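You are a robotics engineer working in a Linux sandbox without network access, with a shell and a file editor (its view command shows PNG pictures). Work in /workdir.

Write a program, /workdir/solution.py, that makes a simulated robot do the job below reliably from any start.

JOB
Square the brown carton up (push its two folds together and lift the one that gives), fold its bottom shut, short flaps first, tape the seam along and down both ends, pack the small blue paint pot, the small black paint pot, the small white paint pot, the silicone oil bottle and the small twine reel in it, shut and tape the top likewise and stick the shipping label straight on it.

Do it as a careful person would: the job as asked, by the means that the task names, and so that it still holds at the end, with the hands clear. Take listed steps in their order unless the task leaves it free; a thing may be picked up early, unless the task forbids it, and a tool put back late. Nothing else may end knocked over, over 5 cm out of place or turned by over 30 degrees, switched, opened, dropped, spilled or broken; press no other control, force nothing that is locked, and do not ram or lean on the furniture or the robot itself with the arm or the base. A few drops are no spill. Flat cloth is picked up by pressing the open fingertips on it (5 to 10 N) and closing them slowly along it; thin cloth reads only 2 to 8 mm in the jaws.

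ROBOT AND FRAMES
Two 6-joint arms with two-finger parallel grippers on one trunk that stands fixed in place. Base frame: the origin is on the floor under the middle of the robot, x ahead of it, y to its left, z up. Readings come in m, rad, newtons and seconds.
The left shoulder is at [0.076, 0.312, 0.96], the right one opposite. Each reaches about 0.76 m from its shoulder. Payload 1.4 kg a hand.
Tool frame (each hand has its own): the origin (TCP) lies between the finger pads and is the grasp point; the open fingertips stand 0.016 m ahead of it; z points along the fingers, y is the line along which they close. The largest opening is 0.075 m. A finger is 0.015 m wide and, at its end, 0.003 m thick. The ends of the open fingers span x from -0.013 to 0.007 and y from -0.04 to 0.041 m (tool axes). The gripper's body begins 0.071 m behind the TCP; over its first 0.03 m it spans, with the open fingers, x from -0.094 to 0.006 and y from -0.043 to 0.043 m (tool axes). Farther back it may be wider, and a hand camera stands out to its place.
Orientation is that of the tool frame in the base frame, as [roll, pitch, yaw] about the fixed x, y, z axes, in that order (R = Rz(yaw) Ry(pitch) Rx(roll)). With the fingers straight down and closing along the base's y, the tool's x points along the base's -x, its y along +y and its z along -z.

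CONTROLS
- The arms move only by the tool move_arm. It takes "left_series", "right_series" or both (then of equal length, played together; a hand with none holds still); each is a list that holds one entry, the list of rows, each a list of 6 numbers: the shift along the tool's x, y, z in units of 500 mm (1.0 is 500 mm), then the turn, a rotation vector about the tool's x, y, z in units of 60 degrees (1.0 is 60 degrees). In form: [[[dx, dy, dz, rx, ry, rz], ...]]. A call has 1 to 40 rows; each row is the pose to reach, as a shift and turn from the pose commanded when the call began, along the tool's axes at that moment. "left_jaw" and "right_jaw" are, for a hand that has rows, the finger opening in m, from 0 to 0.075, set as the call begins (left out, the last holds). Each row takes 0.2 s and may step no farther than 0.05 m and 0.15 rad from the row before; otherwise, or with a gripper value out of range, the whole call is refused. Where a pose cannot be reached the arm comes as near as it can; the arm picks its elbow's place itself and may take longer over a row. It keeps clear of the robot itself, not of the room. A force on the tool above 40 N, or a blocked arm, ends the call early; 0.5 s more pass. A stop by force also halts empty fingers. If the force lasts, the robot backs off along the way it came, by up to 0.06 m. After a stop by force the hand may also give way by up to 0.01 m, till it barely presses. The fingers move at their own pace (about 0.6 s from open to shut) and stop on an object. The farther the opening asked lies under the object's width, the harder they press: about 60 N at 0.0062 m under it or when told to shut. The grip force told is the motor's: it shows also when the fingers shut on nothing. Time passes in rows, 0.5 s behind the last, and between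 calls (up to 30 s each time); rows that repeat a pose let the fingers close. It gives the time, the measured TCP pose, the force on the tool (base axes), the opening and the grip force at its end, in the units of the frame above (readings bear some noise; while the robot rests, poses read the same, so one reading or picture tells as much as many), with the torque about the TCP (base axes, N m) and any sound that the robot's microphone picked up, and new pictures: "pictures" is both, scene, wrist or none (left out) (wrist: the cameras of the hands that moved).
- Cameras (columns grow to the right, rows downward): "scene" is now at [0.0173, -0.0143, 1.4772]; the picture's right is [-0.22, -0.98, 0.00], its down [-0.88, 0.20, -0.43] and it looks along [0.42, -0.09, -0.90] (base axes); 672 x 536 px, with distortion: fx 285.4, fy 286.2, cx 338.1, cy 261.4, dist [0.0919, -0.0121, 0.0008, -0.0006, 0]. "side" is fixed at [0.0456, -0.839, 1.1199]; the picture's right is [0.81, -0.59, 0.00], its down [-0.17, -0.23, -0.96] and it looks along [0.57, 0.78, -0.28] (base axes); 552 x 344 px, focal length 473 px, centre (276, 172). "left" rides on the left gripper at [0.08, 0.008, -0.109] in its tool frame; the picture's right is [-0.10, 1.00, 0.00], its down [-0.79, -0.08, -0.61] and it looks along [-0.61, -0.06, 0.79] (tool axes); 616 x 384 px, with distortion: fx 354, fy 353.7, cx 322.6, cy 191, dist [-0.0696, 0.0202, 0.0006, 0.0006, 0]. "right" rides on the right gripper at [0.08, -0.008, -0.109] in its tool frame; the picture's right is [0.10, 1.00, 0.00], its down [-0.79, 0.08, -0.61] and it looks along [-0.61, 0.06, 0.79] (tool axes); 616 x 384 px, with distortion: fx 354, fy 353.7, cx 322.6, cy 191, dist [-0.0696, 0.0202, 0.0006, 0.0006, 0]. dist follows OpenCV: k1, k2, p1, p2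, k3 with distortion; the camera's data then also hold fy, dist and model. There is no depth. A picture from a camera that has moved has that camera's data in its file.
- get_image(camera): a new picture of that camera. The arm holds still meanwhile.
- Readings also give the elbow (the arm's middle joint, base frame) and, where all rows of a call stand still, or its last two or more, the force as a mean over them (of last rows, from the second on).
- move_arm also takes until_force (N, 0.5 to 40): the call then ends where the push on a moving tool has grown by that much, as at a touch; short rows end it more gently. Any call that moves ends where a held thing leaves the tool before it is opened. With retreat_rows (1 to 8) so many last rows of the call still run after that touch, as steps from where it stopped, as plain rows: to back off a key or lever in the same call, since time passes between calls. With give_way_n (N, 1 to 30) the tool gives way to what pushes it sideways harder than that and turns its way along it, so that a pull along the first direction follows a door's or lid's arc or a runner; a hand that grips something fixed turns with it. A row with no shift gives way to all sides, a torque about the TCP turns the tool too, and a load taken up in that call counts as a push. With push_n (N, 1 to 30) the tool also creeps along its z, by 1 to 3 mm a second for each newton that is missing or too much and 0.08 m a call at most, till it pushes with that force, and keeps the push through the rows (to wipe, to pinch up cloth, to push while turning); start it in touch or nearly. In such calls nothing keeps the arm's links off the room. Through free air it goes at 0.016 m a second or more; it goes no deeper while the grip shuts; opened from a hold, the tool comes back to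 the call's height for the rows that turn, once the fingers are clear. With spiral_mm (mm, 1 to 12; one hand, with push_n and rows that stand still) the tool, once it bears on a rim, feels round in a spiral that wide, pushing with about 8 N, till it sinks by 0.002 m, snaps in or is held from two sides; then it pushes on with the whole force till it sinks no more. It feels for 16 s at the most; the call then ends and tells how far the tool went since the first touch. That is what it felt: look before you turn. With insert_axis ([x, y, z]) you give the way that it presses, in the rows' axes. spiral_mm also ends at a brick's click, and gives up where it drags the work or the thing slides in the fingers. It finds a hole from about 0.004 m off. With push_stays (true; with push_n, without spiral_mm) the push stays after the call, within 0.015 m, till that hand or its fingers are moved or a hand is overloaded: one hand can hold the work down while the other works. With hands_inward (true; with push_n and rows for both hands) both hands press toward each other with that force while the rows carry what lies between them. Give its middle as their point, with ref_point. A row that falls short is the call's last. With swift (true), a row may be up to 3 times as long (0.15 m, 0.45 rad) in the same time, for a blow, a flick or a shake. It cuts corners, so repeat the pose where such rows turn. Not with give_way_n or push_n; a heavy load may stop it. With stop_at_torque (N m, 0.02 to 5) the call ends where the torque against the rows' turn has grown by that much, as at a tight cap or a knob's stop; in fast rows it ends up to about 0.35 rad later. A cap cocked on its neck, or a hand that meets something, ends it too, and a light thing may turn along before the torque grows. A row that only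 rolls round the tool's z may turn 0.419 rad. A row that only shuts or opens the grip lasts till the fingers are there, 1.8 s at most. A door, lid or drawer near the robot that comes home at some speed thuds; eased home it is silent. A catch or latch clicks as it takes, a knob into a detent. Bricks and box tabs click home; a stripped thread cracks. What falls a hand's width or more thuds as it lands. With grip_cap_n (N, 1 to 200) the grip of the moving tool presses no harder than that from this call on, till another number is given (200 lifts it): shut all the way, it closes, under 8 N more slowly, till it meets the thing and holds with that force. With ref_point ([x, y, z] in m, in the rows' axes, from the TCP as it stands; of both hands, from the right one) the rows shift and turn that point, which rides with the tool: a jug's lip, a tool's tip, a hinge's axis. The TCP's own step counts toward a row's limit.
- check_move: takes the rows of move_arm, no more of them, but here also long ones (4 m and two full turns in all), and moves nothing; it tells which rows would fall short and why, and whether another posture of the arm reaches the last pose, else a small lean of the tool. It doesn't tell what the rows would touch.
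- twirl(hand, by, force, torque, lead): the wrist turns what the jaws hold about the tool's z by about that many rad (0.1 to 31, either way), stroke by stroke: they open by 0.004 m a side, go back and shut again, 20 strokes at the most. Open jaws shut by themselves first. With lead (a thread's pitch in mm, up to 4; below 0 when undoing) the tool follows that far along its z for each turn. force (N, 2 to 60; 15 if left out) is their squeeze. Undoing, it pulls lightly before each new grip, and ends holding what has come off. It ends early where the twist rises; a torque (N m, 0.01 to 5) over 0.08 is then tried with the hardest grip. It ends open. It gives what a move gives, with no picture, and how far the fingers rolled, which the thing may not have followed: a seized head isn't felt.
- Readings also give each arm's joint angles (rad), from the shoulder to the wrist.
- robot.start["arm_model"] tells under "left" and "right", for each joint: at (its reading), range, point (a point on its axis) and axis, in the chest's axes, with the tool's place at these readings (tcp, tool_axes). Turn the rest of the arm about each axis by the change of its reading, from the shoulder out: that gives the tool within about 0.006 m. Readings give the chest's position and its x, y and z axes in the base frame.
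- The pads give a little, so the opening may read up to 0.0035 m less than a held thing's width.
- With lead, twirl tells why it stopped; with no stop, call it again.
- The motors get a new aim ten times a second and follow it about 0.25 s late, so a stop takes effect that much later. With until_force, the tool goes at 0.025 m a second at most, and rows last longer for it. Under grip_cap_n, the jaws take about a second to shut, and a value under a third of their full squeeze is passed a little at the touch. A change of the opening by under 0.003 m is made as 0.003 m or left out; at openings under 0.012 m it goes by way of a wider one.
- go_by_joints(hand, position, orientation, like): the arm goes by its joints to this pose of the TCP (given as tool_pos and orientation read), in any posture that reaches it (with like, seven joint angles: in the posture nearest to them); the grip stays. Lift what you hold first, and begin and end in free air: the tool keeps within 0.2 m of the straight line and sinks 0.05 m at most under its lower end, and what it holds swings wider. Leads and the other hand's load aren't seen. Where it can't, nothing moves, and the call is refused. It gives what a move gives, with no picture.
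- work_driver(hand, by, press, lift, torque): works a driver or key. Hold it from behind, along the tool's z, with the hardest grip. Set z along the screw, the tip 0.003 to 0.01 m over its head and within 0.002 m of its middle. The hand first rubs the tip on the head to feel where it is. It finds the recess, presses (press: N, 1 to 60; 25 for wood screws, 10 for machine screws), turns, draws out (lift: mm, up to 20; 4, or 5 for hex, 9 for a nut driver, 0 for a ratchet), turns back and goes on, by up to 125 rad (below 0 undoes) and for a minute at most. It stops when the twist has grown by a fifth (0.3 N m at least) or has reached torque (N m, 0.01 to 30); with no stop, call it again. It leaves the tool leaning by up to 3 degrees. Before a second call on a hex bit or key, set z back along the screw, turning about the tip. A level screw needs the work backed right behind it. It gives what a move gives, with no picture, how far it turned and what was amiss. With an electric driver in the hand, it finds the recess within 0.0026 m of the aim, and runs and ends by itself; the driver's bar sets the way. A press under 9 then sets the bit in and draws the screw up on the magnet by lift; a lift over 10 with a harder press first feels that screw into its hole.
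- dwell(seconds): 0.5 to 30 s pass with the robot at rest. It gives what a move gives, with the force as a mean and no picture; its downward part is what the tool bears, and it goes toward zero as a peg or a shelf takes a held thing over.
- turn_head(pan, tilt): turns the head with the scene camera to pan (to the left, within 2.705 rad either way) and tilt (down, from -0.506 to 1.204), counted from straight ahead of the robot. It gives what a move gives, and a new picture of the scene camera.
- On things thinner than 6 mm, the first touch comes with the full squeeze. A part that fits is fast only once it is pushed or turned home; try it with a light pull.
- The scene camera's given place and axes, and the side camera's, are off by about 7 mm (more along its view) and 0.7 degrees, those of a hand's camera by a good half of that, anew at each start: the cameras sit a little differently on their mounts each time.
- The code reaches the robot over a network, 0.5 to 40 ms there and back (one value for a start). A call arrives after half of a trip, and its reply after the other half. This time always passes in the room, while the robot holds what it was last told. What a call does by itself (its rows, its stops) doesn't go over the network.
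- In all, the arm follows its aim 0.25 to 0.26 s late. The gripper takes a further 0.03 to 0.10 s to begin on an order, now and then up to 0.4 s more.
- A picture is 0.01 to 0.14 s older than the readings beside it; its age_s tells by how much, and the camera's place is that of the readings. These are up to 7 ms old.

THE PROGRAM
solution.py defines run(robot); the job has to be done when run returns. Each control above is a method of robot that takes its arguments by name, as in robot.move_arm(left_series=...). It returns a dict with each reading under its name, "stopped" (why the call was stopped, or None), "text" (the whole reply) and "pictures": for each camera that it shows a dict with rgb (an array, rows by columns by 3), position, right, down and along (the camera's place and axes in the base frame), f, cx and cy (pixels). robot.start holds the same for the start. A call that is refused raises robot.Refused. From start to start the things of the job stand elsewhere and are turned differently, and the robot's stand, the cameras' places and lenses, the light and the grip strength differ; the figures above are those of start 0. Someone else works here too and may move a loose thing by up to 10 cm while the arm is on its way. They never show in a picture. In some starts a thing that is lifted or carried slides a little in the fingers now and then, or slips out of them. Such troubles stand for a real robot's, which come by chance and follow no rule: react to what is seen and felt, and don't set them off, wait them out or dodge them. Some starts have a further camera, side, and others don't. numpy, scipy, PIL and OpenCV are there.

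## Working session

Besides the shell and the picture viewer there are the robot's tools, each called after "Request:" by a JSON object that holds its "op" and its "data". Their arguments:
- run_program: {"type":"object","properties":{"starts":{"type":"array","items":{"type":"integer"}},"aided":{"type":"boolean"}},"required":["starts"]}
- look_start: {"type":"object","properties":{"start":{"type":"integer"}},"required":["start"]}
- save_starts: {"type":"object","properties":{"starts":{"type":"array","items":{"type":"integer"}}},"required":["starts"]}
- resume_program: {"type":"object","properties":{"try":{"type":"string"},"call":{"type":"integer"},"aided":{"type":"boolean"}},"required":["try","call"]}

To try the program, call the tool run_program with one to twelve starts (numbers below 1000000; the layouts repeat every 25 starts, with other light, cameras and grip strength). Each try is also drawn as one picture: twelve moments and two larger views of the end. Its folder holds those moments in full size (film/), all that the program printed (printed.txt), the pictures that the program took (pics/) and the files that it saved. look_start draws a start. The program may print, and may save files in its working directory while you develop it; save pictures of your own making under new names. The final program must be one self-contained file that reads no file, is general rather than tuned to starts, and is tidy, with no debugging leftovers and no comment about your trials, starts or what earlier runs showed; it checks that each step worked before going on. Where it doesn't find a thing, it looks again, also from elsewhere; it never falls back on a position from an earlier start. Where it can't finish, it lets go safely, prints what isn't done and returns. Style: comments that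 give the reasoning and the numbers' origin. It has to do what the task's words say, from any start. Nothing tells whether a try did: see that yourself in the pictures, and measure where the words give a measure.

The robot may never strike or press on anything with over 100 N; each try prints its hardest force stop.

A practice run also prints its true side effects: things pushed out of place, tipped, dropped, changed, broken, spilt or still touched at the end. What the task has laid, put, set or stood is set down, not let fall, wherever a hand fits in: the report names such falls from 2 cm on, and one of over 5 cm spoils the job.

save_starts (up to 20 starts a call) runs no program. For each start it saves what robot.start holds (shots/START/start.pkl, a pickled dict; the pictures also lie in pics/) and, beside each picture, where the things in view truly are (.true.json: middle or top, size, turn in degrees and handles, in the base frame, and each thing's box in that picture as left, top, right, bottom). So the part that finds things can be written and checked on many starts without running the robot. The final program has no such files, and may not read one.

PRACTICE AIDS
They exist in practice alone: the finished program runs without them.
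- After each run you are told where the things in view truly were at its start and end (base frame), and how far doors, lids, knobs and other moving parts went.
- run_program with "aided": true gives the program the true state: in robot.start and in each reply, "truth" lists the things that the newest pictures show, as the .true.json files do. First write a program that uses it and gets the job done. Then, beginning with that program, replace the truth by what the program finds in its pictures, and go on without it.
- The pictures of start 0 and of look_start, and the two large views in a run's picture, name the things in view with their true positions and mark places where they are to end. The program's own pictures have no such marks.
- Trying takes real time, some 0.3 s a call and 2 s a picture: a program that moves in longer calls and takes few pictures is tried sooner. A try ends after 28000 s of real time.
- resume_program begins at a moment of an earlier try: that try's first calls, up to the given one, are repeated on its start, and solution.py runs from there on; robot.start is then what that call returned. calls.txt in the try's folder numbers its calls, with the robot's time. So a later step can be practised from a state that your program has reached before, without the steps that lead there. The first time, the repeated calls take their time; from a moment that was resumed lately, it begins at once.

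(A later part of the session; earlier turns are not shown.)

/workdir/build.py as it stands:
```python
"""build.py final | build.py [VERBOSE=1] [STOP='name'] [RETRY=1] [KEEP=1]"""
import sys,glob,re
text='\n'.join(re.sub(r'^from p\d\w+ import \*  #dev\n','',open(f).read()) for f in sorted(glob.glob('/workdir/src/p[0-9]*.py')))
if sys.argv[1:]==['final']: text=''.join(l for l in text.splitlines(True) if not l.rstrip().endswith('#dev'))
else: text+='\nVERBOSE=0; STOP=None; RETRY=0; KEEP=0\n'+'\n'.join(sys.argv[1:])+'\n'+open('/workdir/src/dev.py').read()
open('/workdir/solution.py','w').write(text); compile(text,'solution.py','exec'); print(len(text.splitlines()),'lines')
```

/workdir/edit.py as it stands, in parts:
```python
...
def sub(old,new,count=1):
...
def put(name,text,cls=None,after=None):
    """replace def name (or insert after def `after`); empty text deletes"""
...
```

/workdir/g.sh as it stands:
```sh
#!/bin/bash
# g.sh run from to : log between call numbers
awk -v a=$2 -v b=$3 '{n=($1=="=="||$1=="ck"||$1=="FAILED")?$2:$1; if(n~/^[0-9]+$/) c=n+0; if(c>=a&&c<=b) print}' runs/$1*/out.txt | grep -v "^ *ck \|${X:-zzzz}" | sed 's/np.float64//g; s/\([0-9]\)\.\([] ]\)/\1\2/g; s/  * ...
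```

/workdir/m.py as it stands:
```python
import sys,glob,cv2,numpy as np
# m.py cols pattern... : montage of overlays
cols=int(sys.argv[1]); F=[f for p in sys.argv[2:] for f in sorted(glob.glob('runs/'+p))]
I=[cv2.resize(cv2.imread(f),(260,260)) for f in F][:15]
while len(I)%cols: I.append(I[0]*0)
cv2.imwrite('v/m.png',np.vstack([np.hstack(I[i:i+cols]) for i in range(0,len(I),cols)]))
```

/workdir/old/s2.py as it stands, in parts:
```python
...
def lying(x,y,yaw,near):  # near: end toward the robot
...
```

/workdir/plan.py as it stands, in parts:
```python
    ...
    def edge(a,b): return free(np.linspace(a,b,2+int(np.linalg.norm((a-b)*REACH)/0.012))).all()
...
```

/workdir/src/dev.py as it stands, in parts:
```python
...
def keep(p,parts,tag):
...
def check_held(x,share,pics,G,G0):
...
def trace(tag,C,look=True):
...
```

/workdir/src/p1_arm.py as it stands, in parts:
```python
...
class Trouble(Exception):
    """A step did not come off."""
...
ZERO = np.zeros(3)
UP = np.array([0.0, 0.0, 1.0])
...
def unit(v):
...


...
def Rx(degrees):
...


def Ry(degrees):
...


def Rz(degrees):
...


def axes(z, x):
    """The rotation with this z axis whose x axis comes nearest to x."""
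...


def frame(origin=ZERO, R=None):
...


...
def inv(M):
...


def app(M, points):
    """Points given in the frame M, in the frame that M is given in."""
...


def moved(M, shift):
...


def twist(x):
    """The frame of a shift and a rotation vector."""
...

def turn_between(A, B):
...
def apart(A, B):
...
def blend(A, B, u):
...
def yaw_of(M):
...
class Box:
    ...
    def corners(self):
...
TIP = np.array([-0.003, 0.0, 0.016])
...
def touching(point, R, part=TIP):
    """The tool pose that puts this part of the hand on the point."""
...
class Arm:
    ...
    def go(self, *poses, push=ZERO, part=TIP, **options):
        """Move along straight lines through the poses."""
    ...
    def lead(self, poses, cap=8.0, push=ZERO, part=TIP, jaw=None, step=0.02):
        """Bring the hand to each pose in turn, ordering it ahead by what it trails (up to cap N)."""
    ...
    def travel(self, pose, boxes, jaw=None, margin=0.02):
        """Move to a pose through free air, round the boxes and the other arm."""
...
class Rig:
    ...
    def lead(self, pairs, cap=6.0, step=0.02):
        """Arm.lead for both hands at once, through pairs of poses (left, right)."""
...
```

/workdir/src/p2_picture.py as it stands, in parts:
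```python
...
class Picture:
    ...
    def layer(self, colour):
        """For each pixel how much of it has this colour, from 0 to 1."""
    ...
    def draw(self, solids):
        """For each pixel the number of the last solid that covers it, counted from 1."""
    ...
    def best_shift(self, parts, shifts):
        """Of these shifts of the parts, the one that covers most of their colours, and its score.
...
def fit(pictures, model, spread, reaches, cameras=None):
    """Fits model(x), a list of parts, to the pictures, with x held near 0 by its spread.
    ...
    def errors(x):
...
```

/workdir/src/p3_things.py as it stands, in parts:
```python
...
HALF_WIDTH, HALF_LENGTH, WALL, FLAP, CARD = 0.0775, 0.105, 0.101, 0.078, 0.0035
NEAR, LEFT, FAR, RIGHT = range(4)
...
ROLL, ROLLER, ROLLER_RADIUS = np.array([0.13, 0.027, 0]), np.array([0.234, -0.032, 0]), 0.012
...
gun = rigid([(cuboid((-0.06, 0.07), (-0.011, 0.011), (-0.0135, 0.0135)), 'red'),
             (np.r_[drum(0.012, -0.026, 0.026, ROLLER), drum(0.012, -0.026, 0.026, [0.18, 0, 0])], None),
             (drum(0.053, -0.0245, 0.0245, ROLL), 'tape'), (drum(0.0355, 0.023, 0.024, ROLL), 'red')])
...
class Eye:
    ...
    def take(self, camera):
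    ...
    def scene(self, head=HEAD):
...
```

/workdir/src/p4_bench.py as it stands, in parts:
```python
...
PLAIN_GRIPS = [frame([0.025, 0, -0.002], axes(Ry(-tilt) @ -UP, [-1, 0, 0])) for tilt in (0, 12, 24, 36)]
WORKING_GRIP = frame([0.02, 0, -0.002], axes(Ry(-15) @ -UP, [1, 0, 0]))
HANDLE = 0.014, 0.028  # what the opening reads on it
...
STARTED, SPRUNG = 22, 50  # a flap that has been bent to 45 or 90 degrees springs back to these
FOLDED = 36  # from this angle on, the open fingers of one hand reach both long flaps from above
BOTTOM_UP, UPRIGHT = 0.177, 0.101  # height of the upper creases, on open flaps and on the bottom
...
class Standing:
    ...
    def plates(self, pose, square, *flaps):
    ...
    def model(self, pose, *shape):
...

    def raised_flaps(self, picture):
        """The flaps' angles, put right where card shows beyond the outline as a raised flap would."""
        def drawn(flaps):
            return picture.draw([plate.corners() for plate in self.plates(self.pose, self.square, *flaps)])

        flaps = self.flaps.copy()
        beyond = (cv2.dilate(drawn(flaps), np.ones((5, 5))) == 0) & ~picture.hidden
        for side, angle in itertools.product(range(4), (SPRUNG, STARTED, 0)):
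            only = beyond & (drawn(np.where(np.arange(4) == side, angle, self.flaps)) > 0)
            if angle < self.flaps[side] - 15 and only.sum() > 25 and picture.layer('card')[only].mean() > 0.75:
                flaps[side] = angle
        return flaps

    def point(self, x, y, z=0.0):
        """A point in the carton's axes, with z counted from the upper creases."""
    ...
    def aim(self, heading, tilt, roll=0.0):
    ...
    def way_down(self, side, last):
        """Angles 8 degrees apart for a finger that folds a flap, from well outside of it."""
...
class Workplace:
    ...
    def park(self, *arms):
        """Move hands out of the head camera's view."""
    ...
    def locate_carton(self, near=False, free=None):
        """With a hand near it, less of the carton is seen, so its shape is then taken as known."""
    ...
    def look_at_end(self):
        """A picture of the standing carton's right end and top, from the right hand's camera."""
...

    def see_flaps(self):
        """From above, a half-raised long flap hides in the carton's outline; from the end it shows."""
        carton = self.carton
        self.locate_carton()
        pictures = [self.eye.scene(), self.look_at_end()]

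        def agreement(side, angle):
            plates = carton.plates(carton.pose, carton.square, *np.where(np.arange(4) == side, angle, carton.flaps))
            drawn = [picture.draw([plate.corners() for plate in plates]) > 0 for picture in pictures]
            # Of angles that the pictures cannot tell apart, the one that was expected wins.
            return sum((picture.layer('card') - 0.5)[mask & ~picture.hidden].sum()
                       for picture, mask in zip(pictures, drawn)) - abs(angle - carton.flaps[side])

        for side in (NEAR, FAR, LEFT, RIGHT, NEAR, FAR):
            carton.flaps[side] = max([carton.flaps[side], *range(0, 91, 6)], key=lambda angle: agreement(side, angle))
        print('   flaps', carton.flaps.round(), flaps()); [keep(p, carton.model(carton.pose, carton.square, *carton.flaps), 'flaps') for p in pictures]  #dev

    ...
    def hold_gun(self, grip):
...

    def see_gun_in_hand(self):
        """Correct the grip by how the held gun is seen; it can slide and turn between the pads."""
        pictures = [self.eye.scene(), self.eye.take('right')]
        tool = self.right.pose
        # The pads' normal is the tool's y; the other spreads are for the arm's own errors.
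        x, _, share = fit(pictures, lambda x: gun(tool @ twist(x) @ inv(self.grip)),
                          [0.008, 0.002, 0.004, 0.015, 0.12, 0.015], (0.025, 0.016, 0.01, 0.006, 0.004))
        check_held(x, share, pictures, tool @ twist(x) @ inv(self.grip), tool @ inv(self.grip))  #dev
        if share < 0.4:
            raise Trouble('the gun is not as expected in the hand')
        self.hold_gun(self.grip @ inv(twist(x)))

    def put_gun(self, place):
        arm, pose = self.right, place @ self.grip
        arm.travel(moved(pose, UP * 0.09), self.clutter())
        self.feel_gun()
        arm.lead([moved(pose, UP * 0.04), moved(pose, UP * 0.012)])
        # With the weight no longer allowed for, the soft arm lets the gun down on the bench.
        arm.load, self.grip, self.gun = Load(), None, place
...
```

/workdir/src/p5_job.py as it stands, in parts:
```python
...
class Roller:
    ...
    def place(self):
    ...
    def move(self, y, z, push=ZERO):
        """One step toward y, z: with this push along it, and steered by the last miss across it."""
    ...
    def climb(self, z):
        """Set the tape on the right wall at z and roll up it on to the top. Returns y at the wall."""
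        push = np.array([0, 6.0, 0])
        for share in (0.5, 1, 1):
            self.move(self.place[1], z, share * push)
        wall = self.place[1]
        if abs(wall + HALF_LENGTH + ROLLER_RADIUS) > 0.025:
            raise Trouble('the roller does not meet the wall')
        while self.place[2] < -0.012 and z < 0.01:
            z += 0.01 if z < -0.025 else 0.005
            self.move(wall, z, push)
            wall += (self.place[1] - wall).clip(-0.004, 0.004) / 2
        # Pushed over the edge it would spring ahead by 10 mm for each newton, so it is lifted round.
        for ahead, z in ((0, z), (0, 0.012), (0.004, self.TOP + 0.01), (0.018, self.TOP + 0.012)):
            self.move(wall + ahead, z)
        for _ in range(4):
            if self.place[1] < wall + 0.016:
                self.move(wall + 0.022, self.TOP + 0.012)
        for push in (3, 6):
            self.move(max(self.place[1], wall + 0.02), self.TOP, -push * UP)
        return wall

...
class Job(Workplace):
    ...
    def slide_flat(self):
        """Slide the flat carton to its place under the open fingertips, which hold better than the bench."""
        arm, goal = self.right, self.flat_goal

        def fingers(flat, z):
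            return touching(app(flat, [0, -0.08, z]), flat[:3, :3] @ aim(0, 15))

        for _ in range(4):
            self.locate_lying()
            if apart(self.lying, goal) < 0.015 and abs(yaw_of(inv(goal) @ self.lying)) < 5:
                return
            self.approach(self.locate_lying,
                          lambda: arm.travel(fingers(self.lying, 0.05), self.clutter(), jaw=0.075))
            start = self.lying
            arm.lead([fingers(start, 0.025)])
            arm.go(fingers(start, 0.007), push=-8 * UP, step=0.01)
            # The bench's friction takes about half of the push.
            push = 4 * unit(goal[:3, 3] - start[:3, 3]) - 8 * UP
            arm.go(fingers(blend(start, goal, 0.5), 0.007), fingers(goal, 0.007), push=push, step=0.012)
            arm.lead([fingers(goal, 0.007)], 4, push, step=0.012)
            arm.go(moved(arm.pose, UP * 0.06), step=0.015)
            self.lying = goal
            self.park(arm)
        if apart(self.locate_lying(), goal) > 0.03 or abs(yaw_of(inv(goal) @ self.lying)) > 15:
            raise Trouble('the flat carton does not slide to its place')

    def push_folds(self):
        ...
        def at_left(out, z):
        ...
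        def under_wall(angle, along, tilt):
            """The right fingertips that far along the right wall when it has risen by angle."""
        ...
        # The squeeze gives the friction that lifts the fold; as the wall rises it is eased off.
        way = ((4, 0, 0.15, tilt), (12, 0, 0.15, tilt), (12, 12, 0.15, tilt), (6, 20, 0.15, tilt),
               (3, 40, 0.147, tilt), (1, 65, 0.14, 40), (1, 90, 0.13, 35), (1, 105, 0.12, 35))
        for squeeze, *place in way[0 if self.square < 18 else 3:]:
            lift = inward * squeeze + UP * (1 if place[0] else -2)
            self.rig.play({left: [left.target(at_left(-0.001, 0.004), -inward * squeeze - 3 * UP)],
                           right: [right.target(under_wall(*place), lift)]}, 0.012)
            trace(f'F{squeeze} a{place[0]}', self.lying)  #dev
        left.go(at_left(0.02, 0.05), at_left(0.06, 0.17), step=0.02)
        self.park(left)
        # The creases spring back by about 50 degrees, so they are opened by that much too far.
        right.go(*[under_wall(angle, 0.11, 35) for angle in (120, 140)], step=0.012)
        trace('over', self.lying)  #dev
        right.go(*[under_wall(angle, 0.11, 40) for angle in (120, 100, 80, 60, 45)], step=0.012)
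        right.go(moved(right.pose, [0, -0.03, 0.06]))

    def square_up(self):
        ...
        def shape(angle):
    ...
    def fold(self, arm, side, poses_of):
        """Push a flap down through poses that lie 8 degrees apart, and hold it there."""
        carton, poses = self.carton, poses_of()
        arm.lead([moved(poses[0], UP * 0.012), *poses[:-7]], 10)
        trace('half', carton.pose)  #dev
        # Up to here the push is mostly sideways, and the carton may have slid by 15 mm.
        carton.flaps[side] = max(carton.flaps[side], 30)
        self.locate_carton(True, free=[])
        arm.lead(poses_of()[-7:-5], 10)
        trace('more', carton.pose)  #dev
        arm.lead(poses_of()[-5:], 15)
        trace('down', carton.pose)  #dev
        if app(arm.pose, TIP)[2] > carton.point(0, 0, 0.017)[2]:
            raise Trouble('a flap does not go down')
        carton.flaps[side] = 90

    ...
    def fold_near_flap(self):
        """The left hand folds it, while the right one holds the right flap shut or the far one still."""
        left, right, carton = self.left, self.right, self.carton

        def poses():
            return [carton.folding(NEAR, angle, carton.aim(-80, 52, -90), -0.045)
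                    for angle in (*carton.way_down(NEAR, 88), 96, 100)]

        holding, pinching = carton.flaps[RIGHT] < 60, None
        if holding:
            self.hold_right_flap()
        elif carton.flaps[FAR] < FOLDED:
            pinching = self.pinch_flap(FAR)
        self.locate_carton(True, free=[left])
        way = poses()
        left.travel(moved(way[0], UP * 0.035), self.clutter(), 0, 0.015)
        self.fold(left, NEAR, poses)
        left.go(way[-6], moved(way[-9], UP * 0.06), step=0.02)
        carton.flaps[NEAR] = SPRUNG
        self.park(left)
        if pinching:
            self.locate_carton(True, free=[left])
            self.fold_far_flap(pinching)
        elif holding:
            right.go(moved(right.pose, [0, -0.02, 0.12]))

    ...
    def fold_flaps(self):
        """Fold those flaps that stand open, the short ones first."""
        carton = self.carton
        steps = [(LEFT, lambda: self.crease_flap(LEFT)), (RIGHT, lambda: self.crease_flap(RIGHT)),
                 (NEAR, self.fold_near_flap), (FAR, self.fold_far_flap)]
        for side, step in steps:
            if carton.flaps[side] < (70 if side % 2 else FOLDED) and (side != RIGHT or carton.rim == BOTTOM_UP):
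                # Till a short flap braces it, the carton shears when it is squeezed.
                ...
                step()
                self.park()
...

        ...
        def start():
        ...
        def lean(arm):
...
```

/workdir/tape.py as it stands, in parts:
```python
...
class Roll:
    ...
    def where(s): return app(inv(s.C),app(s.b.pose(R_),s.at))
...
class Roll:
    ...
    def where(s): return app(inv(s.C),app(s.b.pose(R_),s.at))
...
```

```bash
cd /workdir; cat > /tmp/e.py <<'EOF'
from edit import *
sub("""WORKING_GRIP = frame([0.02, 0, -0.002], axes(Ry(-15) @ -UP, [1, 0, 0]))""","""WORKING_GRIP = frame([0.048, 0, -0.005], axes(Ry(-15) @ -UP, [1, 0, 0]))""")
put('see_gun_in_hand','''
    def see_gun_in_hand(self):
        """Correct the grip by how the held gun is seen; it can slide and turn between the pads."""
        pictures = [self.eye.scene(), self.eye.take('right')]

        def held(grip):
            return gun(self.right.pose @ inv(grip))

        grip = max((self.grip @ frame(R=Ry(droop)) for droop in range(-24, 25, 4)),
                   key=lambda grip: pictures[0].best_shift(held(grip), ZERO[None])[1])
        # The pads' normal is the tool's y; the other spreads are for the arm's own errors.
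        x, _, share = fit(pictures, lambda x: held(grip @ twist(x)),
                          [0.008, 0.002, 0.004, 0.015, 0.06, 0.015], (0.016, 0.01, 0.006, 0.004))
        print('   droop', np.degrees(turn_between(self.grip, grip)).round(), [round(pictures[0].best_shift(held(self.grip @ frame(R=Ry(d))), ZERO[None])[1], 2) for d in range(-24, 25, 4)]); check_held(x, share, pictures, self.right.pose @ inv(grip @ twist(x)), self.right.pose @ inv(self.grip))  #dev
        if share < 0.4:
            raise Trouble('the gun is not as expected in the hand')
        self.hold_gun(grip @ twist(x))
''')
EOF
PYTHONPATH=. python /tmp/e.py && python build.py VERBOSE=2 "STOP='turn the carton over'"
```

```text
2443 lines
```

Request:
{"op": "resume_program", "data": {"try": "100_start30", "call": 481, "aided": true}}

```text
start 30: the program ran to its end; ended at 792 s after 46 calls; force stops 0; side effects: pk carton back bottom is still touched; pk carton front bottom is still touched; pk gun is still touched; picture: runs/102_start30/film.png
truly, at the start (base frame, m): brown carton middle [0.443, -0.266, 0.742], turned -87.0 degrees; small blue paint pot middle [0.355, 0.064, 0.776], turned 73.0 degrees; brown carton inside top [0.398, -0.268, 0.821], turned -87.0 degrees; small black paint pot middle [0.368, 0.141, 0.776], turned 81.0 degrees; small white paint pot middle [0.381, 0.218, 0.776], turned 89.0 degrees; silicone oil bottle middle [0.44, 0.084, 0.783], turned 81.0 degrees; small twine reel middle [0.454, 0.173, 0.772], turned -99.0 degrees; shipping label middle [0.616, 0.057, 0.815], turned -97.0 degrees; brown carton left bottom flap middle [0.355, -0.243, 0.748], turned to 0.0 degrees (shut 90.0, open 0.0); brown carton front bottom flap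 middle [0.353, -0.271, 0.742], turned to 0.0 degrees (shut 90.0, open 0.0); brown carton left wall middle [0.441, -0.238, 0.748], turned to 2.0 degrees (shut 90.0, open 0.0); brown carton left top flap middle [0.527, -0.233, 0.748], turned to 0.0 degrees (shut 90.0, open 0.0); brown carton front top flap middle [0.533, -0.261, 0.742], turned to 0.0 degrees (shut 90.0, open 0.0); brown carton back bottom flap middle [0.362, -0.426, 0.751], turned to 0.0 degrees (shut 90.0, open 0.0); brown carton back wall middle [0.452, -0.421, 0.751], turned to 178.0 degrees (shut 90.0, open 0.0); brown carton right bottom flap middle [0.367, -0.453, 0.744], turned to -0.0 degrees (shut 90.0, open 0.0)
truly, at the end (base frame, m): small blue paint pot middle [0.355, 0.064, 0.776], turned 73.0 degrees; brown carton inside top [0.467, -0.223, 0.914], turned 87.0 degrees; small black paint pot middle [0.368, 0.141, 0.776], turned 81.0 degrees; small white paint pot middle [0.381, 0.218, 0.776], turned 89.0 degrees; silicone oil bottle middle [0.44, 0.084, 0.783], turned 81.0 degrees; small twine reel middle [0.454, 0.173, 0.772], turned -99.0 degrees; shipping label middle [0.616, 0.057, 0.815], turned -97.0 degrees; brown carton right bottom flap middle [0.469, -0.152, 0.91], turned to 98.0 degrees (shut 90.0, open 0.0); brown carton right wall middle [0.473, -0.113, 0.869], turned to 87.5 degrees (shut 90.0, open 0.0); red tape gun middle [0.432, -0.381, 1.037], turned -165.0 degrees; brown carton back bottom flap middle [0.428, -0.214, 0.919], turned to 90.4 degrees (shut 90.0, open 0.0); brown carton front bottom flap middle [0.507, -0.225, 0.919], turned to 90.3 degrees (shut 90.0, open 0.0); brown carton back wall middle [0.388, -0.212, 0.869], turned to 92.5 degrees (shut 90.0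, open 0.0); brown carton left bottom flap middle [0.465, -0.287, 0.911], turned to 97.4 degrees (shut 90.0, open 0.0); brown carton right top flap middle [0.473, -0.113, 0.783], turned to -0.0 degrees (shut 90.0, open 0.0); brown carton back top flap middle [0.389, -0.212, 0.779], turned to 1.4 degrees (shut 90.0, open 0.0)
truly, parts that move: brown carton left bottom flap turns from 90 (shut) to 0 (open) degrees: 0 at the start, 0 to 97.4 on the way, 97.4 at the end; brown carton front bottom flap turns from 90 (shut) to 0 (open) degrees: 0 at the start, 0 to 90.4 on the way, 90.3 at the end; brown carton left wall turns from 90 (shut) to 0 (open) degrees: 2 at the start, 2 to 87.5 on the way, 87.5 at the end; brown carton left top flap turns from 90 (shut) to 0 (open) degrees: 0 at the start, 0 to 0 on the way, 0 at the end; brown carton front top flap turns from 90 (shut) to 0 (open) degrees: 0 at the start, 0 to 0 on the way, 0 at the end; brown carton back bottom flap turns from 90 (shut) to 0 (open) degrees: 0 at the start, 0 to 90.4 on the way, 90.4 at the end; brown carton back wall turns from 90 (shut) to 0 (open) degrees: 178 at the start, 92.5 to 178 on the way, 92.5 at the end; brown carton right bottom flap turns from 90 (shut) to 0 (open) degrees: -0 at the start, -0 to 98 on the way, 98 at the end
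```

```bash
cd /workdir; W=400 X=" C \[" ./g.sh 102 490 700 | sed 's/lb=9. *//; s/rb=9. *//; s/lw=8. *//'; python3 m.py 4 '102*/o050[5-9]*' '102*/o051*' '102*/o05[4-6]*'
```

```text
 490 held l [3 63 189] o44 F[2 2 12] bb=90 fb=90 bt=1
 491 C [0.46 -0.224] -4 [89 90 90 90 90] 1.00 0.75 0.6 e [-7 -4] bb=90 fb=90 bt=1
 492 see tape gun [0.222 -0.747] 0 0.98 0.81 1.3 e 
 494 see tape gun [0.221 -0.753] 0 0.96 0.85 0.3 e [-13 -6 0] 0 
 gun 500 grip [12 6 -3] [106 25 -5] droop 0.7 o 21.9 N 52.0 t 761
 gun 502 lifted [12 4 -3] [106 23 -3] droop 0.2 o 21.9 N 52.1 t 763
 gun 504 there [-3 -3 -1] [90 15 -7] droop 3.8 o 21.7 N 52.2 t 770
 droop [0 0 0] [(0.14), (0.15), (0.18), (0.21), (0.26), (0.31), (0.35), (0.31), (0.24), (0.17), (0.14), (0.11), (0.07)]
 508 held [-1 -0 2] [0.2 1.4 -0] 0.7 roller moved [3 0 -1] ('e', array([-5., -3., -4]), array([-8., -3., -4]))
(1 -5 -120 -58) (1 -4 -123 -59) (1 -4 -123 -60) (1 3 -123 -47r) (1 5 -123 -35) (1 3 -123 -26) (1 1 -123 -19r) (1 1 -122 -14) (1 -1 -122 -8) (0 4 -118 -2) (0 6 -123 16) (0 -3 -118 23) (0 -2 -105 27) (-1 -5 -105 13) (-1 -44 -117 -24) 527 corner l [4 65 188] o44 F[1 3 11] r [7 -143 333] o22 F[-1 -2 -3] bb=90 fb=90 bt=1
Could not tape the second half of the bottom seam: the roller has run off the top.
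FAILED 527 ['tape_half:1916', 'run:1509']
GAVE UP
```

View /workdir/v/m.png

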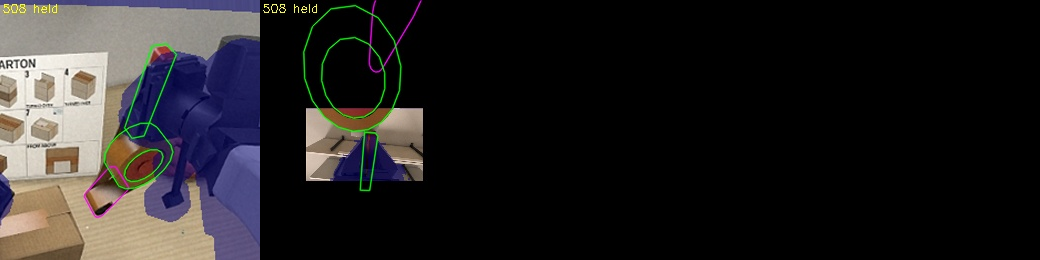

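```bash
cd /workdir; cat > /tmp/e.py <<'EOF'
from edit import *
sub("""(0.004, self.TOP + 0.01), (0.018, self.TOP + 0.012)):""","""(0.004, self.TOP + 0.01), (0.023, self.TOP + 0.012)):""")
sub("""            if self.place[1] < wall + 0.016:
                self.move(wall + 0.022, self.TOP + 0.012)
""","""            # It bears safely once its axle is 10 mm in from the edge.
            if self.place[1] < wall + ROLLER_RADIUS + 0.01:
                self.move(wall + 0.028, self.TOP + 0.012)
""")
sub("max(self.place[1], wall + 0.02)","max(self.place[1], wall + 0.026)")
EOF
PYTHONPATH=. python /tmp/e.py; W=200 X=" C \[" ./g.sh 100_start26 415 460 | head -24; python3 - <<'EOF'
import cv2,glob,numpy as np
F=sorted(glob.glob('/workdir/runs/100_start26/film/*'))
print(F[-6:]); I=[cv2.imread(f) for f in F[-6:]]; I=[cv2.resize(i,(480,int(i.shape[0]*480/i.shape[1]))) for i in I]
cv2.imwrite('/workdir/v/m.png',np.vstack([np.hstack(I[:3]),np.hstack(I[3:])]))
EOF
sed -n 425,432p runs/100_start26/calls.txt
```

```text
 417 held l [-1 64 189] o44 F[0 2 10]
 418 C [0.465 -0.223] 7 [88 90 90 90 90] 0.95 0.77 0.7 e [-7 -7] bb=90 fb=90 lb=95 rb=98 lw=88
 419 see tape gun [0.289 -0.737] 6 1.00 0.86 1.2 e 
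 421 UNSURE tape gun [0.289 -0.738] 6 0.85 0.80 10.0 e [-8 -8 0] 0 
 422 see tape gun [0.288 -0.737] 6 0.99 0.75 2.1 e [-9 -7 0] 0 
 heard 429 thud
 lost 429 ['right'] 
 DEV 429 right 146mm 63deg [0.27 -0.22 0.2 -0.36 -0.17 -0.72] 29 STOP
Could not tape the first half of the bottom seam: a move was stopped in row 20 (right hand): the held thing left the tool; the commanded pose is now the measured one.
FAILED 429 ['tape_half:1898', 'travel:457', 'play:508']
 436 C [0.466 -0.223] 6 [88 90 90 89 90] 0.90 0.89 0.6 e 
 flaps [90 90 89 90] bb=90 fb=90 rb=98
 441 C [0.466 -0.223] 7 [88 90 90 87 90] 0.91 0.89 0.5 e 
 442 C [0.466 -0.223] 7 [88 90 90 87 90] 0.91 0.89 0.5 e 
 444 C [0.466 -0.223] 7 [88 90 90 87 90] 0.89 0.79 0.7 e [-7 -7] bb=90 fb=90 lb=95 rb=98 lw=88
 448 held l [2 64 189] o44 F[2 0 12]
 449 C [0.466 -0.223] 7 [88 90 90 90 90] 0.87 0.75 0.7 e [-7 -7] bb=90 fb=90 lb=95 rb=98 lw=88
 450 UNSURE tape gun [0.288 -0.737] 6 0.00 -0.01 10.0 e 
 450 UNSURE tape gun [0.404 -0.597] 38 0.32 0.23 5.4 e 
 451 UNSURE tape gun [0.404 -0.597] 37 0.31 0.23 6.0 e 
 453 UNSURE tape gun [0.408 -0.598] 36 0.33 0.23 5.5 e 
 455 UNSURE tape gun [0.401 -0.594] 38 0.33 0.24 6.0 e 
Could not tape the first half of the bottom seam: the tape gun is not to be seen.
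FAILED 455 ['tape_half:1897', 'take_gun:1355', 'approach:1206', 'locate:1349', 'track:1202', 'find:1191']
['/workdir/runs/100_start26/film/06_620s.png', '/workdir/runs/100_start26/film/07_657s.png', '/workdir/runs/100_start26/film/08_694s.png', '/workdir/runs/100_start26/film/09_705s.png', '/workdir/runs/100_start26/film/10_709s.png', '/workdir/runs/100_start26/film/11_722s.png']
425 660.8 s move_arm
426 661.5 s move_arm
427 663.1 s move_arm
428 665.4 s move_arm
429 670.6 s move_arm
430 671.3 s move_arm
431 672.2 s move_arm
432 673.0 s move_arm
```

View /workdir/v/m.png

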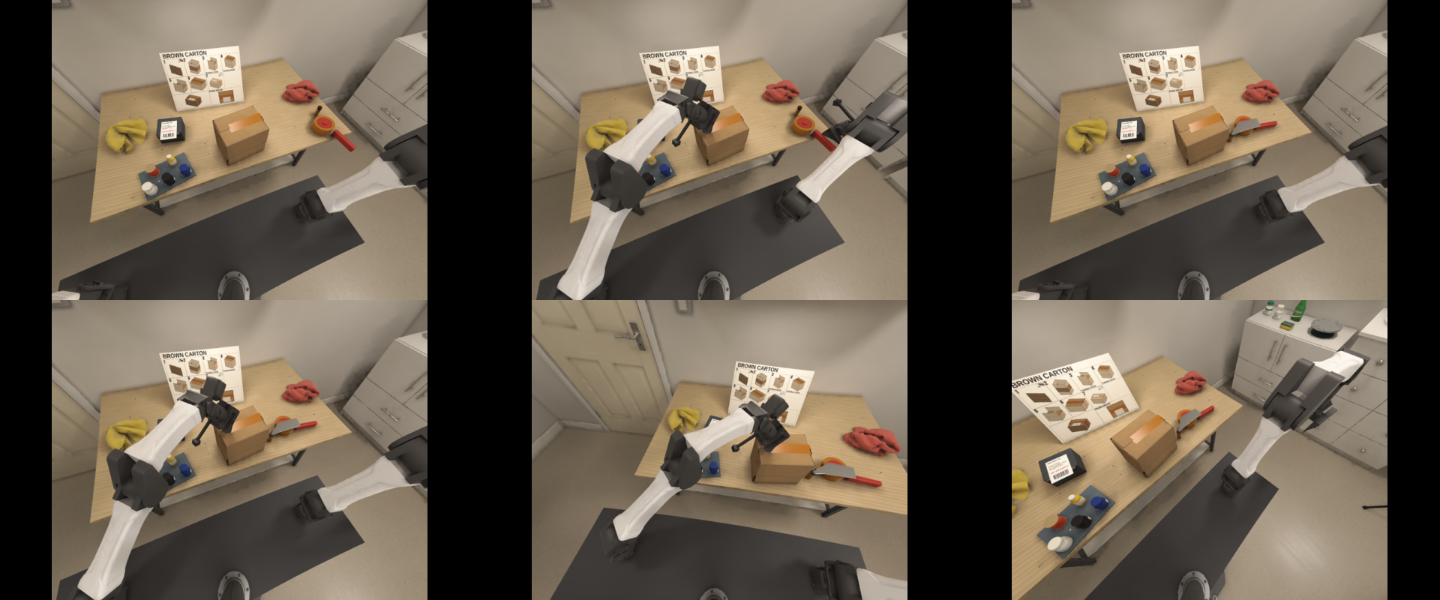

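```bash
cd /workdir; W=170 ./g.sh 100_start32 215 300 | sed 's/lb=9. *//; s/rb=9. *//; s/lw=8. *//' | head -32; echo; W=170 ./g.sh 100_start29 272 330 | sed 's/lb=9. *//; s/rb=9. *//; s/lw=8. *//' | head -30
```

```text
 225 bent 3.4 r [41 -72 216] o5 F[2 0 6]
 226 C [0.45 -0.235] 4 [88 -2 95 45 95] 1.00 0.91 0.5 e [4 -0] bb=42 fb=-1 
 237 half l [-41 37 237] o0 F[-2 -0 7] r [55 -78 214] o5 F[3 1 5]
 238 C [0.458 -0.241] 0 [88 30 95 45 95] 0.98 0.61 1.5 e [4 -4] bb=43 fb=34 lw=91
 240 more l [-39 43 205] o0 F[-4 1 5] r [52 -67 214] o5 F[2 0 4]
 lost 242 ['left'] 
 DEV 246 left 122mm 18deg [-0.03 0.13 0.05 0.11 0.1 0.01] 2 
 STOP 247 ['left'] stopped in row 2 (left hand): the arm was blocked (hand on something outside); the command
 DEV 247 left 161mm 26deg [-0.03 0.16 0.07 0.2 0.14 0.01] 2 STOP
Could not fold the bottom flaps: a move was stopped in row 2 (left hand): the arm was blocked (hand on something outside); the commanded pose is now the measured one.
FAILED 247 ['fold_flaps:1854', 'fold_near_flap:1827', 'fold:1790', 'lead:442', 'play:508']
 258 SURE carton [0.467 -0.246] -8 [87 35 95 45 95] 0.73 0.81 0.7 e 
 258 C [0.467 -0.246] -8 [88 34 95 40 95] 0.83 0.81 0.7 e 
 OPEN [34 50 22 50]
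 258 C [0.467 -0.246] -8 [87 39 50 23 52] 1.00 0.96 0.7 e 
 flaps [42 50 24 60] bb=25 fb=40 bt=1
 263 C [0.467 -0.246] -8 [87 42 50 23 60] 1.00 0.96 0.7 e 
 264 C [0.467 -0.246] -8 [87 43 50 23 60] 1.00 0.96 0.7 e 
 266 C [0.467 -0.246] -8 [88 43 50 23 60] 0.99 0.66 0.7 e [3 1] bb=25 fb=40 
 270 56 r [-34 95 229] o75 F[2 1 2]
 279 128 r [-11 84 175] o75 F[1 -4 27]
 284 pinched 3.8 r [-12 75 173] o11 F[-1 -6 27]
 287 out r [-25 98 286] o60 F[-2 -2 -2]
 289 UNSURE carton [0.467 -0.246] -8 [88 43 95 23 60] 0.00 0.45 10.0 e 
 289 C [0.523 -0.236] -19 [88 46 95 24 60] 0.83 0.84 1.6 e 
 290 C [0.524 -0.235] -19 [88 49 95 25 60] 0.82 0.84 1.6 e 
 291 C [0.524 -0.235] -19 [88 50 95 25 59] 0.83 0.83 1.6 e 
 294 C [0.524 -0.235] -19 [88 50 95 25 59] 0.82 0.84 1.2 e [1 3] bb=25 fb=39 lt=4 
 297 wrung l [3 121 128] o0 F[2 2 -1] r [20 -111 148] o0 F[2 -6 1]

 274 pinched 2.8 r [-33 -102 143] o11 F[-2 -1 -1]
 277 out r [-33 -101 277] o60 F[-3 1 -0]
 279 C [0.441 -0.243] 1 [88 -0 95 -0 95] 0.97 0.90 0.9 e 
 280 C [0.441 -0.243] 1 [88 -0 95 -0 95] 0.97 0.90 0.9 e 
 way 2 (50, 90, -0.08) [0.163 0.148]
 281 C [0.441 -0.243] 1 [88 -0 95 -0 95] 0.97 0.90 0.9 e 
 283 C [0.441 -0.243] 1 [88 -0 95 -0 95] 0.97 0.90 0.8 e [-12 -15] bt=1 
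 288 bent 2.6 r [41 -68 222] o4 F[3 -2 6]
 289 C [0.445 -0.239] -1 [88 0 95 45 95] 1.00 0.90 0.7 e [-13 -15] bb=46 
 299 half l [-46 38 239] o0 F[-4 -1 6] r [41 -72 219] o5 F[2 0 4]
 300 C [0.451 -0.245] -7 [88 30 95 45 95] 0.99 0.63 1.6 e [-13 -19] bb=48 fb=30 lw=91
 302 more l [-37 47 200] o0 F[-5 2 5] r [41 -63 219] o4 F[3 -0 4]
 DEV 307 left 116mm 18deg [-0.01 0.12 0.05 0.13 0.11 0] 2 
 307 down l [-20 38 196] o0 F[-6 5 15] r [46 -68 215] o6 F[4 -1 2]
Could not fold the bottom flaps: a flap does not go down.
FAILED 307 ['fold_flaps:1854', 'fold_near_flap:1827', 'fold:1793']
 317 SURE carton [0.464 -0.246] -9 [88 31 95 45 95] 0.71 0.78 1.0 e 
 317 SURE carton [0.464 -0.247] -9 [88 31 95 45 95] 0.72 0.78 1.0 e 
 318 SURE carton [0.464 -0.247] -8 [88 31 95 45 95] 0.72 0.78 1.0 e 
 320 SURE carton [0.466 -0.247] -8 [88 31 95 45 95] 0.69 0.79 0.9 e 
 322 C [0.463 -0.245] -9 [88 32 95 44 94] 0.86 0.78 0.9 e 
 OPEN [32 50 44 50]
 322 C [0.463 -0.245] -9 [88 33 50 44 50] 0.83 0.80 0.9 e 
 flaps [48 50 24 54] bb=28 fb=48 bt=2 ft=-1
 328 C [0.464 -0.247] -7 [87 49 50 26 54] 0.95 0.91 1.1 e 
 329 C [0.464 -0.247] -7 [87 50 50 26 53] 0.96 0.91 1.0 e 
```

```bash
cd /workdir; W=150 ./g.sh 100_start29 56 175 | sed 's/lb=9. *//; s/rb=9. *//' | head -64
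```

```text
 56 see tape gun [0.224 -0.744] -1 1.00 0.79 1.6 e [-24 -8 0] -2 
 rest [0.22 -0.75] 0 flat [0.49 -0.225] 0 ((-60, 42, 90), array([0.314, 0.016])) ((53, 45, 90), array([0.42 , 0.036])) home [0.46 -0.225]
== 56 t122 (126s) square the carton up
 57 C [0.45 -0.209] 26 [2] 1.00 0.94 0.6 e [-13 -16] -1 
 58 C [0.45 -0.21] 26 [2] 1.00 0.94 0.6 e [-13 -17] -1 
 60 C [0.451 -0.209] 26 [2] 0.97 0.69 0.6 e [-12 -16] -1 lw=2
 67 C [0.491 -0.219] 11 [2] 0.99 0.94 0.7 e [-12 -17] -2 
 68 C [0.491 -0.219] 11 [2] 1.00 0.94 0.7 e [-12 -17] -2 
 70 C [0.491 -0.219] 11 [2] 1.00 0.70 0.7 e [-12 -17] -2 lw=2
 77 C [0.49 -0.225] 7 [2] 1.00 0.94 0.7 e [-13 -17] -2 
 78 C [0.49 -0.225] 7 [2] 0.99 0.94 0.7 e [-13 -17] -2 
 80 C [0.491 -0.225] 7 [2] 0.99 0.71 0.7 e [-12 -17] -2 lw=2
 87 C [0.482 -0.225] 6 [2] 1.00 0.94 0.7 e [-12 -17] -2 
 88 C [0.482 -0.225] 6 [2] 1.00 0.94 0.7 e [-12 -17] -2 
 90 C [0.482 -0.225] 6 [2] 1.00 0.70 0.7 e [-12 -17] -2 lw=2
 97 C [0.491 -0.225] 4 [2] 1.00 0.94 0.7 e [-13 -17] -2 
 98 C [0.491 -0.225] 4 [2] 1.00 0.94 0.7 e [-13 -17] -2 
 101 C [0.491 -0.225] 4 [2] 1.00 0.85 0.8 e [-13 -17] -2 lw=2
 105 F4 a0 l [-8 105 -0] o0 F[-2 5 2] r [2 -276 5] o8 F[-2 -7 3]
 106 F12 a0 l [-8 110 -3] o0 F[-3 15 4] r [2 -278 3] o7 F[0 -13 2]
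 107 F12 a12 l [-8 110 -3] o0 F[-2 15 3] r [6 -272 37] o8 F[3 -15 1]
 108 F6 a20 l [-6 110 -1] o0 F[-1 8 3] r [3 -262 57] o8 F[4 -10 -0]
 109 F3 a40 l [-6 108 -0] o0 F[-2 4 3] r [8 -231 106] o8 F[2 -6 1]
 110 F1 a65 l [-6 107 1] o0 F[-1 2 4] r [10 -175 145] o8 F[2 -5 4]
 111 F1 a90 l [-6 107 1] o0 F[-3 5 7] r [27 -133 156] o8 F[2 -6 5]
 112 F1 a105 l [-6 107 1] o0 F[-3 5 5] r [31 -89 147] o8 F[1 -2 2]
 115 over r [7 -28 86] o8 F[0 -1 2]
 119 UNSURE carton [0.49 -0.225] 8 [80] 0.07 0.46 9.9 e [-14 -110] -2 
 119 C [0.494 -0.134] 10 [66] 0.96 0.87 0.8 e [-10 -19] 0 
Could not square the carton up: the carton is not square.
FAILED 119 ['square_up:1636']
 122 C [0.494 -0.133] 9 [65] 0.97 0.88 0.8 e [-10 -18] -1 
 upright 1.06 1.36
 123 C [0.495 -0.132] 9 [64] 0.98 0.87 0.8 e [-9 -17] -1 
 126 C [0.493 -0.136] 11 [60] 0.90 0.74 1.9 e [-10 -12] -1 lb=5 lw=62
 STOP 128 ['left', 'right'] stopped in row 3 (left hand): the arm was blocked (hand on something outside); the command
 DEV 128 left 124mm 22deg [-0.01 0.09 0.06 0.24 -0.02 0.06] 3 STOP
 DEV 128 right 10mm 1deg [0 0.03 -0.03 0.02 -0 -0.01] 3 STOP
Could not square the carton up: a move was stopped in row 3 (left hand): the arm was blocked (hand on something outside); the commanded pose is now th
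FAILED 128 ['square_up:1631', 'push_folds:1608', 'lead:536', 'play:508']
 137 C [0.493 -0.143] 11 [57] 0.89 0.86 0.9 e [-11 -17] -1 
 upright 0.94 1.31
 138 C [0.493 -0.143] 11 [57] 0.89 0.86 0.8 e [-11 -17] -1 
 141 C [0.494 -0.147] 12 [55] 0.93 0.78 1.3 e [-11 -16] 0 lb=5 lw=56
 145 F6 a20 l [-17 83 9] o0 F[-0 2 0] r [-4 -212 58] o8 F[3 -2 -0]
 146 F3 a40 l [-20 94 0] o0 F[0 1 1] r [-1 -200 99] o8 F[4 -4 -0]
 147 F1 a65 l [-18 95 0] o0 F[-1 -2 4] r [1 -164 131] o8 F[1 -2 0]
 148 F1 a90 l [-18 95 0] o0 F[-2 0 3] r [9 -110 141] o8 F[3 -2 2]
 149 F1 a105 l [-18 96 0] o0 F[-3 0 4] r [20 -90 131] o8 F[4 -4 2]
 152 over r [21 -39 122] o8 F[-2 -9 12]
 156 UNSURE carton [0.495 -0.149] 19 [80] 0.07 0.23 7.1 e [-76 133] -8 
 156 C [0.553 -0.299] 28 [91] 0.96 0.84 0.9 e [-18 -17] 1 
== 156 t320 (302s) stand it up
 tilt 70 [0.502 0.124]
 157 C [0.554 -0.299] 27 [91] 0.96 0.84 0.8 e [-17 -17] 0 
 159 C [0.553 -0.299] 28 [91] 0.94 0.79 0.9 e [-18 -17] 1 bb=-1 fb=1 lb=4 bt=-1 lw=91
 165 tip 18 r [125 -88 218] o3 F[1 -1 -0]
 166 tip 36 r [43 -27 266] o3 F[-0 0 -0]
 167 tip 45 r [-31 -2 275] o3 F[0 -0 1]
 169 up r [168 -3 224] o20 F[-4 0 1]
 171 out r [170 -2 287] o60 F[-2 -0 -2]
 173 C [0.448 -0.23] -1 [88 -0 4 0 -0] 0.96 0.90 0.9 e 
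== 173 t348 (330s) fold the bottom flaps
 174 C [0.448 -0.23] -1 [88 -0 5 0 -0] 0.96 0.90 0.9 e 
```

```bash
cd /workdir; cat > /tmp/e.py <<'EOF'
from edit import *
sub("""        left.go(at_left(0.02, 0.05), at_left(0.06, 0.17), step=0.02)
        self.park(left)
        # The creases spring back by about 50 degrees, so they are opened by that much too far.
        right.go(*[under_wall(angle, 0.11, 35) for angle in (120, 140)], step=0.012)
        trace('over', self.lying)  #dev
        right.go(*[under_wall(angle, 0.11, 40) for angle in (120, 100, 80, 60, 45)], step=0.012)
        right.go(moved(right.pose, [0, -0.03, 0.06]))
""","""        right.go(*[under_wall(angle, 0.13, 35) for angle in (90, 70, 55)], step=0.015)
        right.go(moved(right.pose, UP * 0.1))

        def on_top(angle, z=0.0):
            place = Rx(-angle) @ [0, -2 * HALF_WIDTH, 0] + [0, -0.03, CARD + z]
            return touching(app(self.lying, place), self.lying[:3, :3] @ aim(0, 15))

        # The creases spring back by 45 degrees, so they are opened that much too far. There the
        # left hand is in the way; a press from above keeps the carton from sliding without it.
        right.travel(on_top(72, 0.04), [], 0)
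        right.lead([on_top(72, 0.015)])
        right.go(on_top(72), push=-5 * UP, step=0.01)
        right.go(on_top(90), on_top(105), push=3 * inward - 6 * UP, step=0.012)
        right.go(on_top(105), push=inward - 9 * UP, step=0.012)
        trace('top', self.lying)  #dev
        left.go(at_left(0.02, 0.05), at_left(0.06, 0.17), step=0.02)
        self.park(left)
        right.go(on_top(120), on_top(138), push=-9 * UP, step=0.012)
        trace('over', self.lying)  #dev
        right.go(*map(on_top, (130, 115, 100, 90)), on_top(90, 0.05), step=0.015)
""")
sub("""            if apart(self.lying, goal) < 0.015 and abs(yaw_of(inv(goal) @ self.lying)) < 5:""","""            if apart(self.lying, goal) < 0.015 and abs(yaw_of(inv(goal) @ self.lying)) < 7:""")
sub("""            # The bench's friction takes about half of the push.
            push = 4 * unit(goal[:3, 3] - start[:3, 3]) - 8 * UP
            arm.go(fingers(blend(start, goal, 0.5), 0.007), fingers(goal, 0.007), push=push, step=0.012)
            arm.lead([fingers(goal, 0.007)], 4, push, step=0.012)
""","""            # The bench's friction takes about half of the push, and the carton turns less than the hand.
            push = 4 * unit(goal[:3, 3] - start[:3, 3]) - 8 * UP
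            end = fingers(goal, 0.007) @ frame(R=Rz(np.clip(yaw_of(inv(goal) @ start), -10, 10)))
            arm.go(blend(fingers(start, 0.007), end, 0.5), end, push=push, step=0.012)
            arm.lead([end], 4, push, step=0.012)
""")
sub("""(*carton.way_down(NEAR, 88), 96, 100)]""","""(*carton.way_down(NEAR, 88), 92, 92)]""")
sub("""        arm.lead(poses_of()[-7:-5], 10)
        trace('more', carton.pose)  #dev
        arm.lead(poses_of()[-5:], 15)
        trace('down', carton.pose)  #dev
        if app(arm.pose, TIP)[2] > carton.point(0, 0, 0.017)[2]:""","""        arm.lead(poses_of()[-7:], 12)
        trace('down', carton.pose)  #dev
        if app(arm.pose, TIP)[2] > carton.point(0, 0, 0.024)[2]:""")
sub("""        holding, pinching = carton.flaps[RIGHT] < 60, None
        if holding:
""","""        holding, pinching = carton.rim == UPRIGHT and carton.flaps[NEAR] < 25, None
        if holding:
            carton.flaps[RIGHT] = min(carton.flaps[RIGHT], SPRUNG)
""")
put('raised_flaps','''
    def in_view(self):
        """The flaps whose angles a picture can tell: the long ones hide the short ones once they lean."""
        return (NEAR, FAR) if self.flaps[[NEAR, FAR]].max() > 15 else (NEAR, FAR, LEFT, RIGHT)

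    def outline(self, picture, side=None, angle=None):
        """The pixels that the carton covers, or would cover with one flap at another angle."""
        flaps = np.where(np.arange(4) == side, angle, self.flaps)
        return picture.draw([plate.corners() for plate in self.plates(self.pose, self.square, *flaps)]) > 0

    def raised_flaps(self, picture):
        """The flaps' angles, put right where card shows beyond the outline as a raised flap would."""
        flaps = self.flaps.copy()
        beyond = (cv2.dilate(self.outline(picture).astype(np.uint8), np.ones((5, 5))) == 0) & ~picture.hidden
        for side, angle in itertools.product(self.in_view(), (SPRUNG, STARTED, 0)):
            only = beyond & self.outline(picture, side, angle)
            if angle < self.flaps[side] - 15 and only.sum() > 25 and picture.layer('card')[only].mean() > 0.75:
                flaps[side] = angle
        return flaps
''')
put('see_flaps','''
    def see_flaps(self):
        """From above, a half-raised long flap hides in the carton's outline; from the end it shows."""
        carton = self.carton
        self.locate_carton()
        pictures = [self.eye.scene(), self.look_at_end()]

        def agreement(side, angle):
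            # Of angles that the pictures cannot tell apart, the one that was expected wins.
            return sum((picture.layer('card') - 0.5)[carton.outline(picture, side, angle) & ~picture.hidden].sum()
                       for picture in pictures) - abs(angle - carton.flaps[side])

        for side in 2 * carton.in_view():
            carton.flaps[side] = max([carton.flaps[side], *range(0, 91, 6)], key=lambda angle: agreement(side, angle))
        print('   flaps', carton.flaps.round(), flaps()); [keep(p, carton.model(carton.pose, carton.square, *carton.flaps), 'flaps') for p in pictures]  #dev
''')
sub("""            if carton.flaps[side] < (70 if side % 2 else FOLDED) and (side != RIGHT or carton.rim == BOTTOM_UP):""",
"""            # Over the packed things the right flap is folded together with the near one.
            if (side in carton.in_view() and carton.flaps[side] < (70 if side % 2 else FOLDED)
                    and (side != RIGHT or carton.rim == BOTTOM_UP)):""")
EOF
PYTHONPATH=. python /tmp/e.py && python build.py VERBOSE=2 "STOP='stand it up'"
```

```text
2463 lines
```

Request:
{"op": "resume_program", "data": {"try": "100_start29", "call": 56, "aided": true}}

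```text
start 29: the program ran to its end; ended at 205 s after 54 calls; force stops 0; side effects: none; picture: runs/103_start29/film.png
truly, at the start (base frame, m): brown carton middle [0.463, -0.193, 0.742], turned -63.0 degrees; small blue paint pot middle [0.445, 0.183, 0.776], turned -81.0 degrees; brown carton inside top [0.423, -0.214, 0.821], turned -63.0 degrees; small black paint pot middle [0.468, 0.108, 0.776], turned -73.0 degrees; small white paint pot middle [0.492, 0.034, 0.776], turned -65.0 degrees; silicone oil bottle middle [0.379, 0.127, 0.783], turned -73.0 degrees; small twine reel middle [0.405, 0.041, 0.772], turned 107.0 degrees; shipping label middle [0.613, 0.08, 0.815], turned -84.0 degrees; brown carton left bottom flap middle [0.373, -0.209, 0.748], turned to 0.0 degrees (shut 90.0, open 0.0); brown carton front bottom flap middle [0.383, -0.235, 0.742], turned to 0.0 degrees (shut 90.0, open 0.0); brown carton left wall middle [0.45, -0.169, 0.748], turned to 2.0 degrees (shut 90.0, open 0.0); brown carton left top flap middle [0.526, -0.129, 0.748], turned to 0.0 degrees (shut 90.0, open 0.0); brown carton back bottom flap middle [0.454, -0.372, 0.751], turned to 0.0 degrees (shut 90.0, open 0.0); brown carton front top flap middle [0.543, -0.152, 0.742], turned to 0.0 degrees (shut 90.0, open 0.0); brown carton back wall middle [0.534, -0.331, 0.751], turned to 178.0 degrees (shut 90.0, open 0.0); brown carton right bottom flap middle [0.47, -0.395, 0.744], turned to -0.0 degrees (shut 90.0, open 0.0)
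truly, at the end (base frame, m): brown carton middle [0.532, -0.222, 0.742], turned -76.0 degrees; small blue paint pot middle [0.445, 0.183, 0.776], turned -81.0 degrees; brown carton inside top [0.49, -0.232, 0.822], turned -76.0 degrees; small black paint pot middle [0.468, 0.108, 0.776], turned -73.0 degrees; small white paint pot middle [0.492, 0.034, 0.776], turned -65.0 degrees; silicone oil bottle middle [0.379, 0.127, 0.783], turned -73.0 degrees; small twine reel middle [0.405, 0.041, 0.772], turned 107.0 degrees; shipping label middle [0.613, 0.08, 0.815], turned -84.0 degrees; red tape gun middle [0.341, -0.718, 0.769], turned 1.0 degrees
truly, parts that move: brown carton left bottom flap turns from 90 (shut) to 0 (open) degrees: 0 at the start, 0 to 14.1 on the way, 4.3 at the end; brown carton front bottom flap turns from 90 (shut) to 0 (open) degrees: 0 at the start, -0.8 to 0.1 on the way, -0.8 at the end; brown carton left wall turns from 90 (shut) to 0 (open) degrees: 2 at the start, 2 to 109.3 on the way, 50 at the end; brown carton left top flap turns from 90 (shut) to 0 (open) degrees: 0 at the start, 0 to 0 on the way, 0 at the end; brown carton back bottom flap turns from 90 (shut) to 0 (open) degrees: 0 at the start, -2.6 to 0 on the way, -1.2 at the end; brown carton front top flap turns from 90 (shut) to 0 (open) degrees: 0 at the start, 0 to 0.2 on the way, 0.2 at the end; brown carton back wall turns from 90 (shut) to 0 (open) degrees: 178 at the start, 70.7 to 178 on the way, 130 at the end; brown carton right bottom flap turns from 90 (shut) to 0 (open) degrees: -0 at the start, -0 to -0 on the way, 0 at the end
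```

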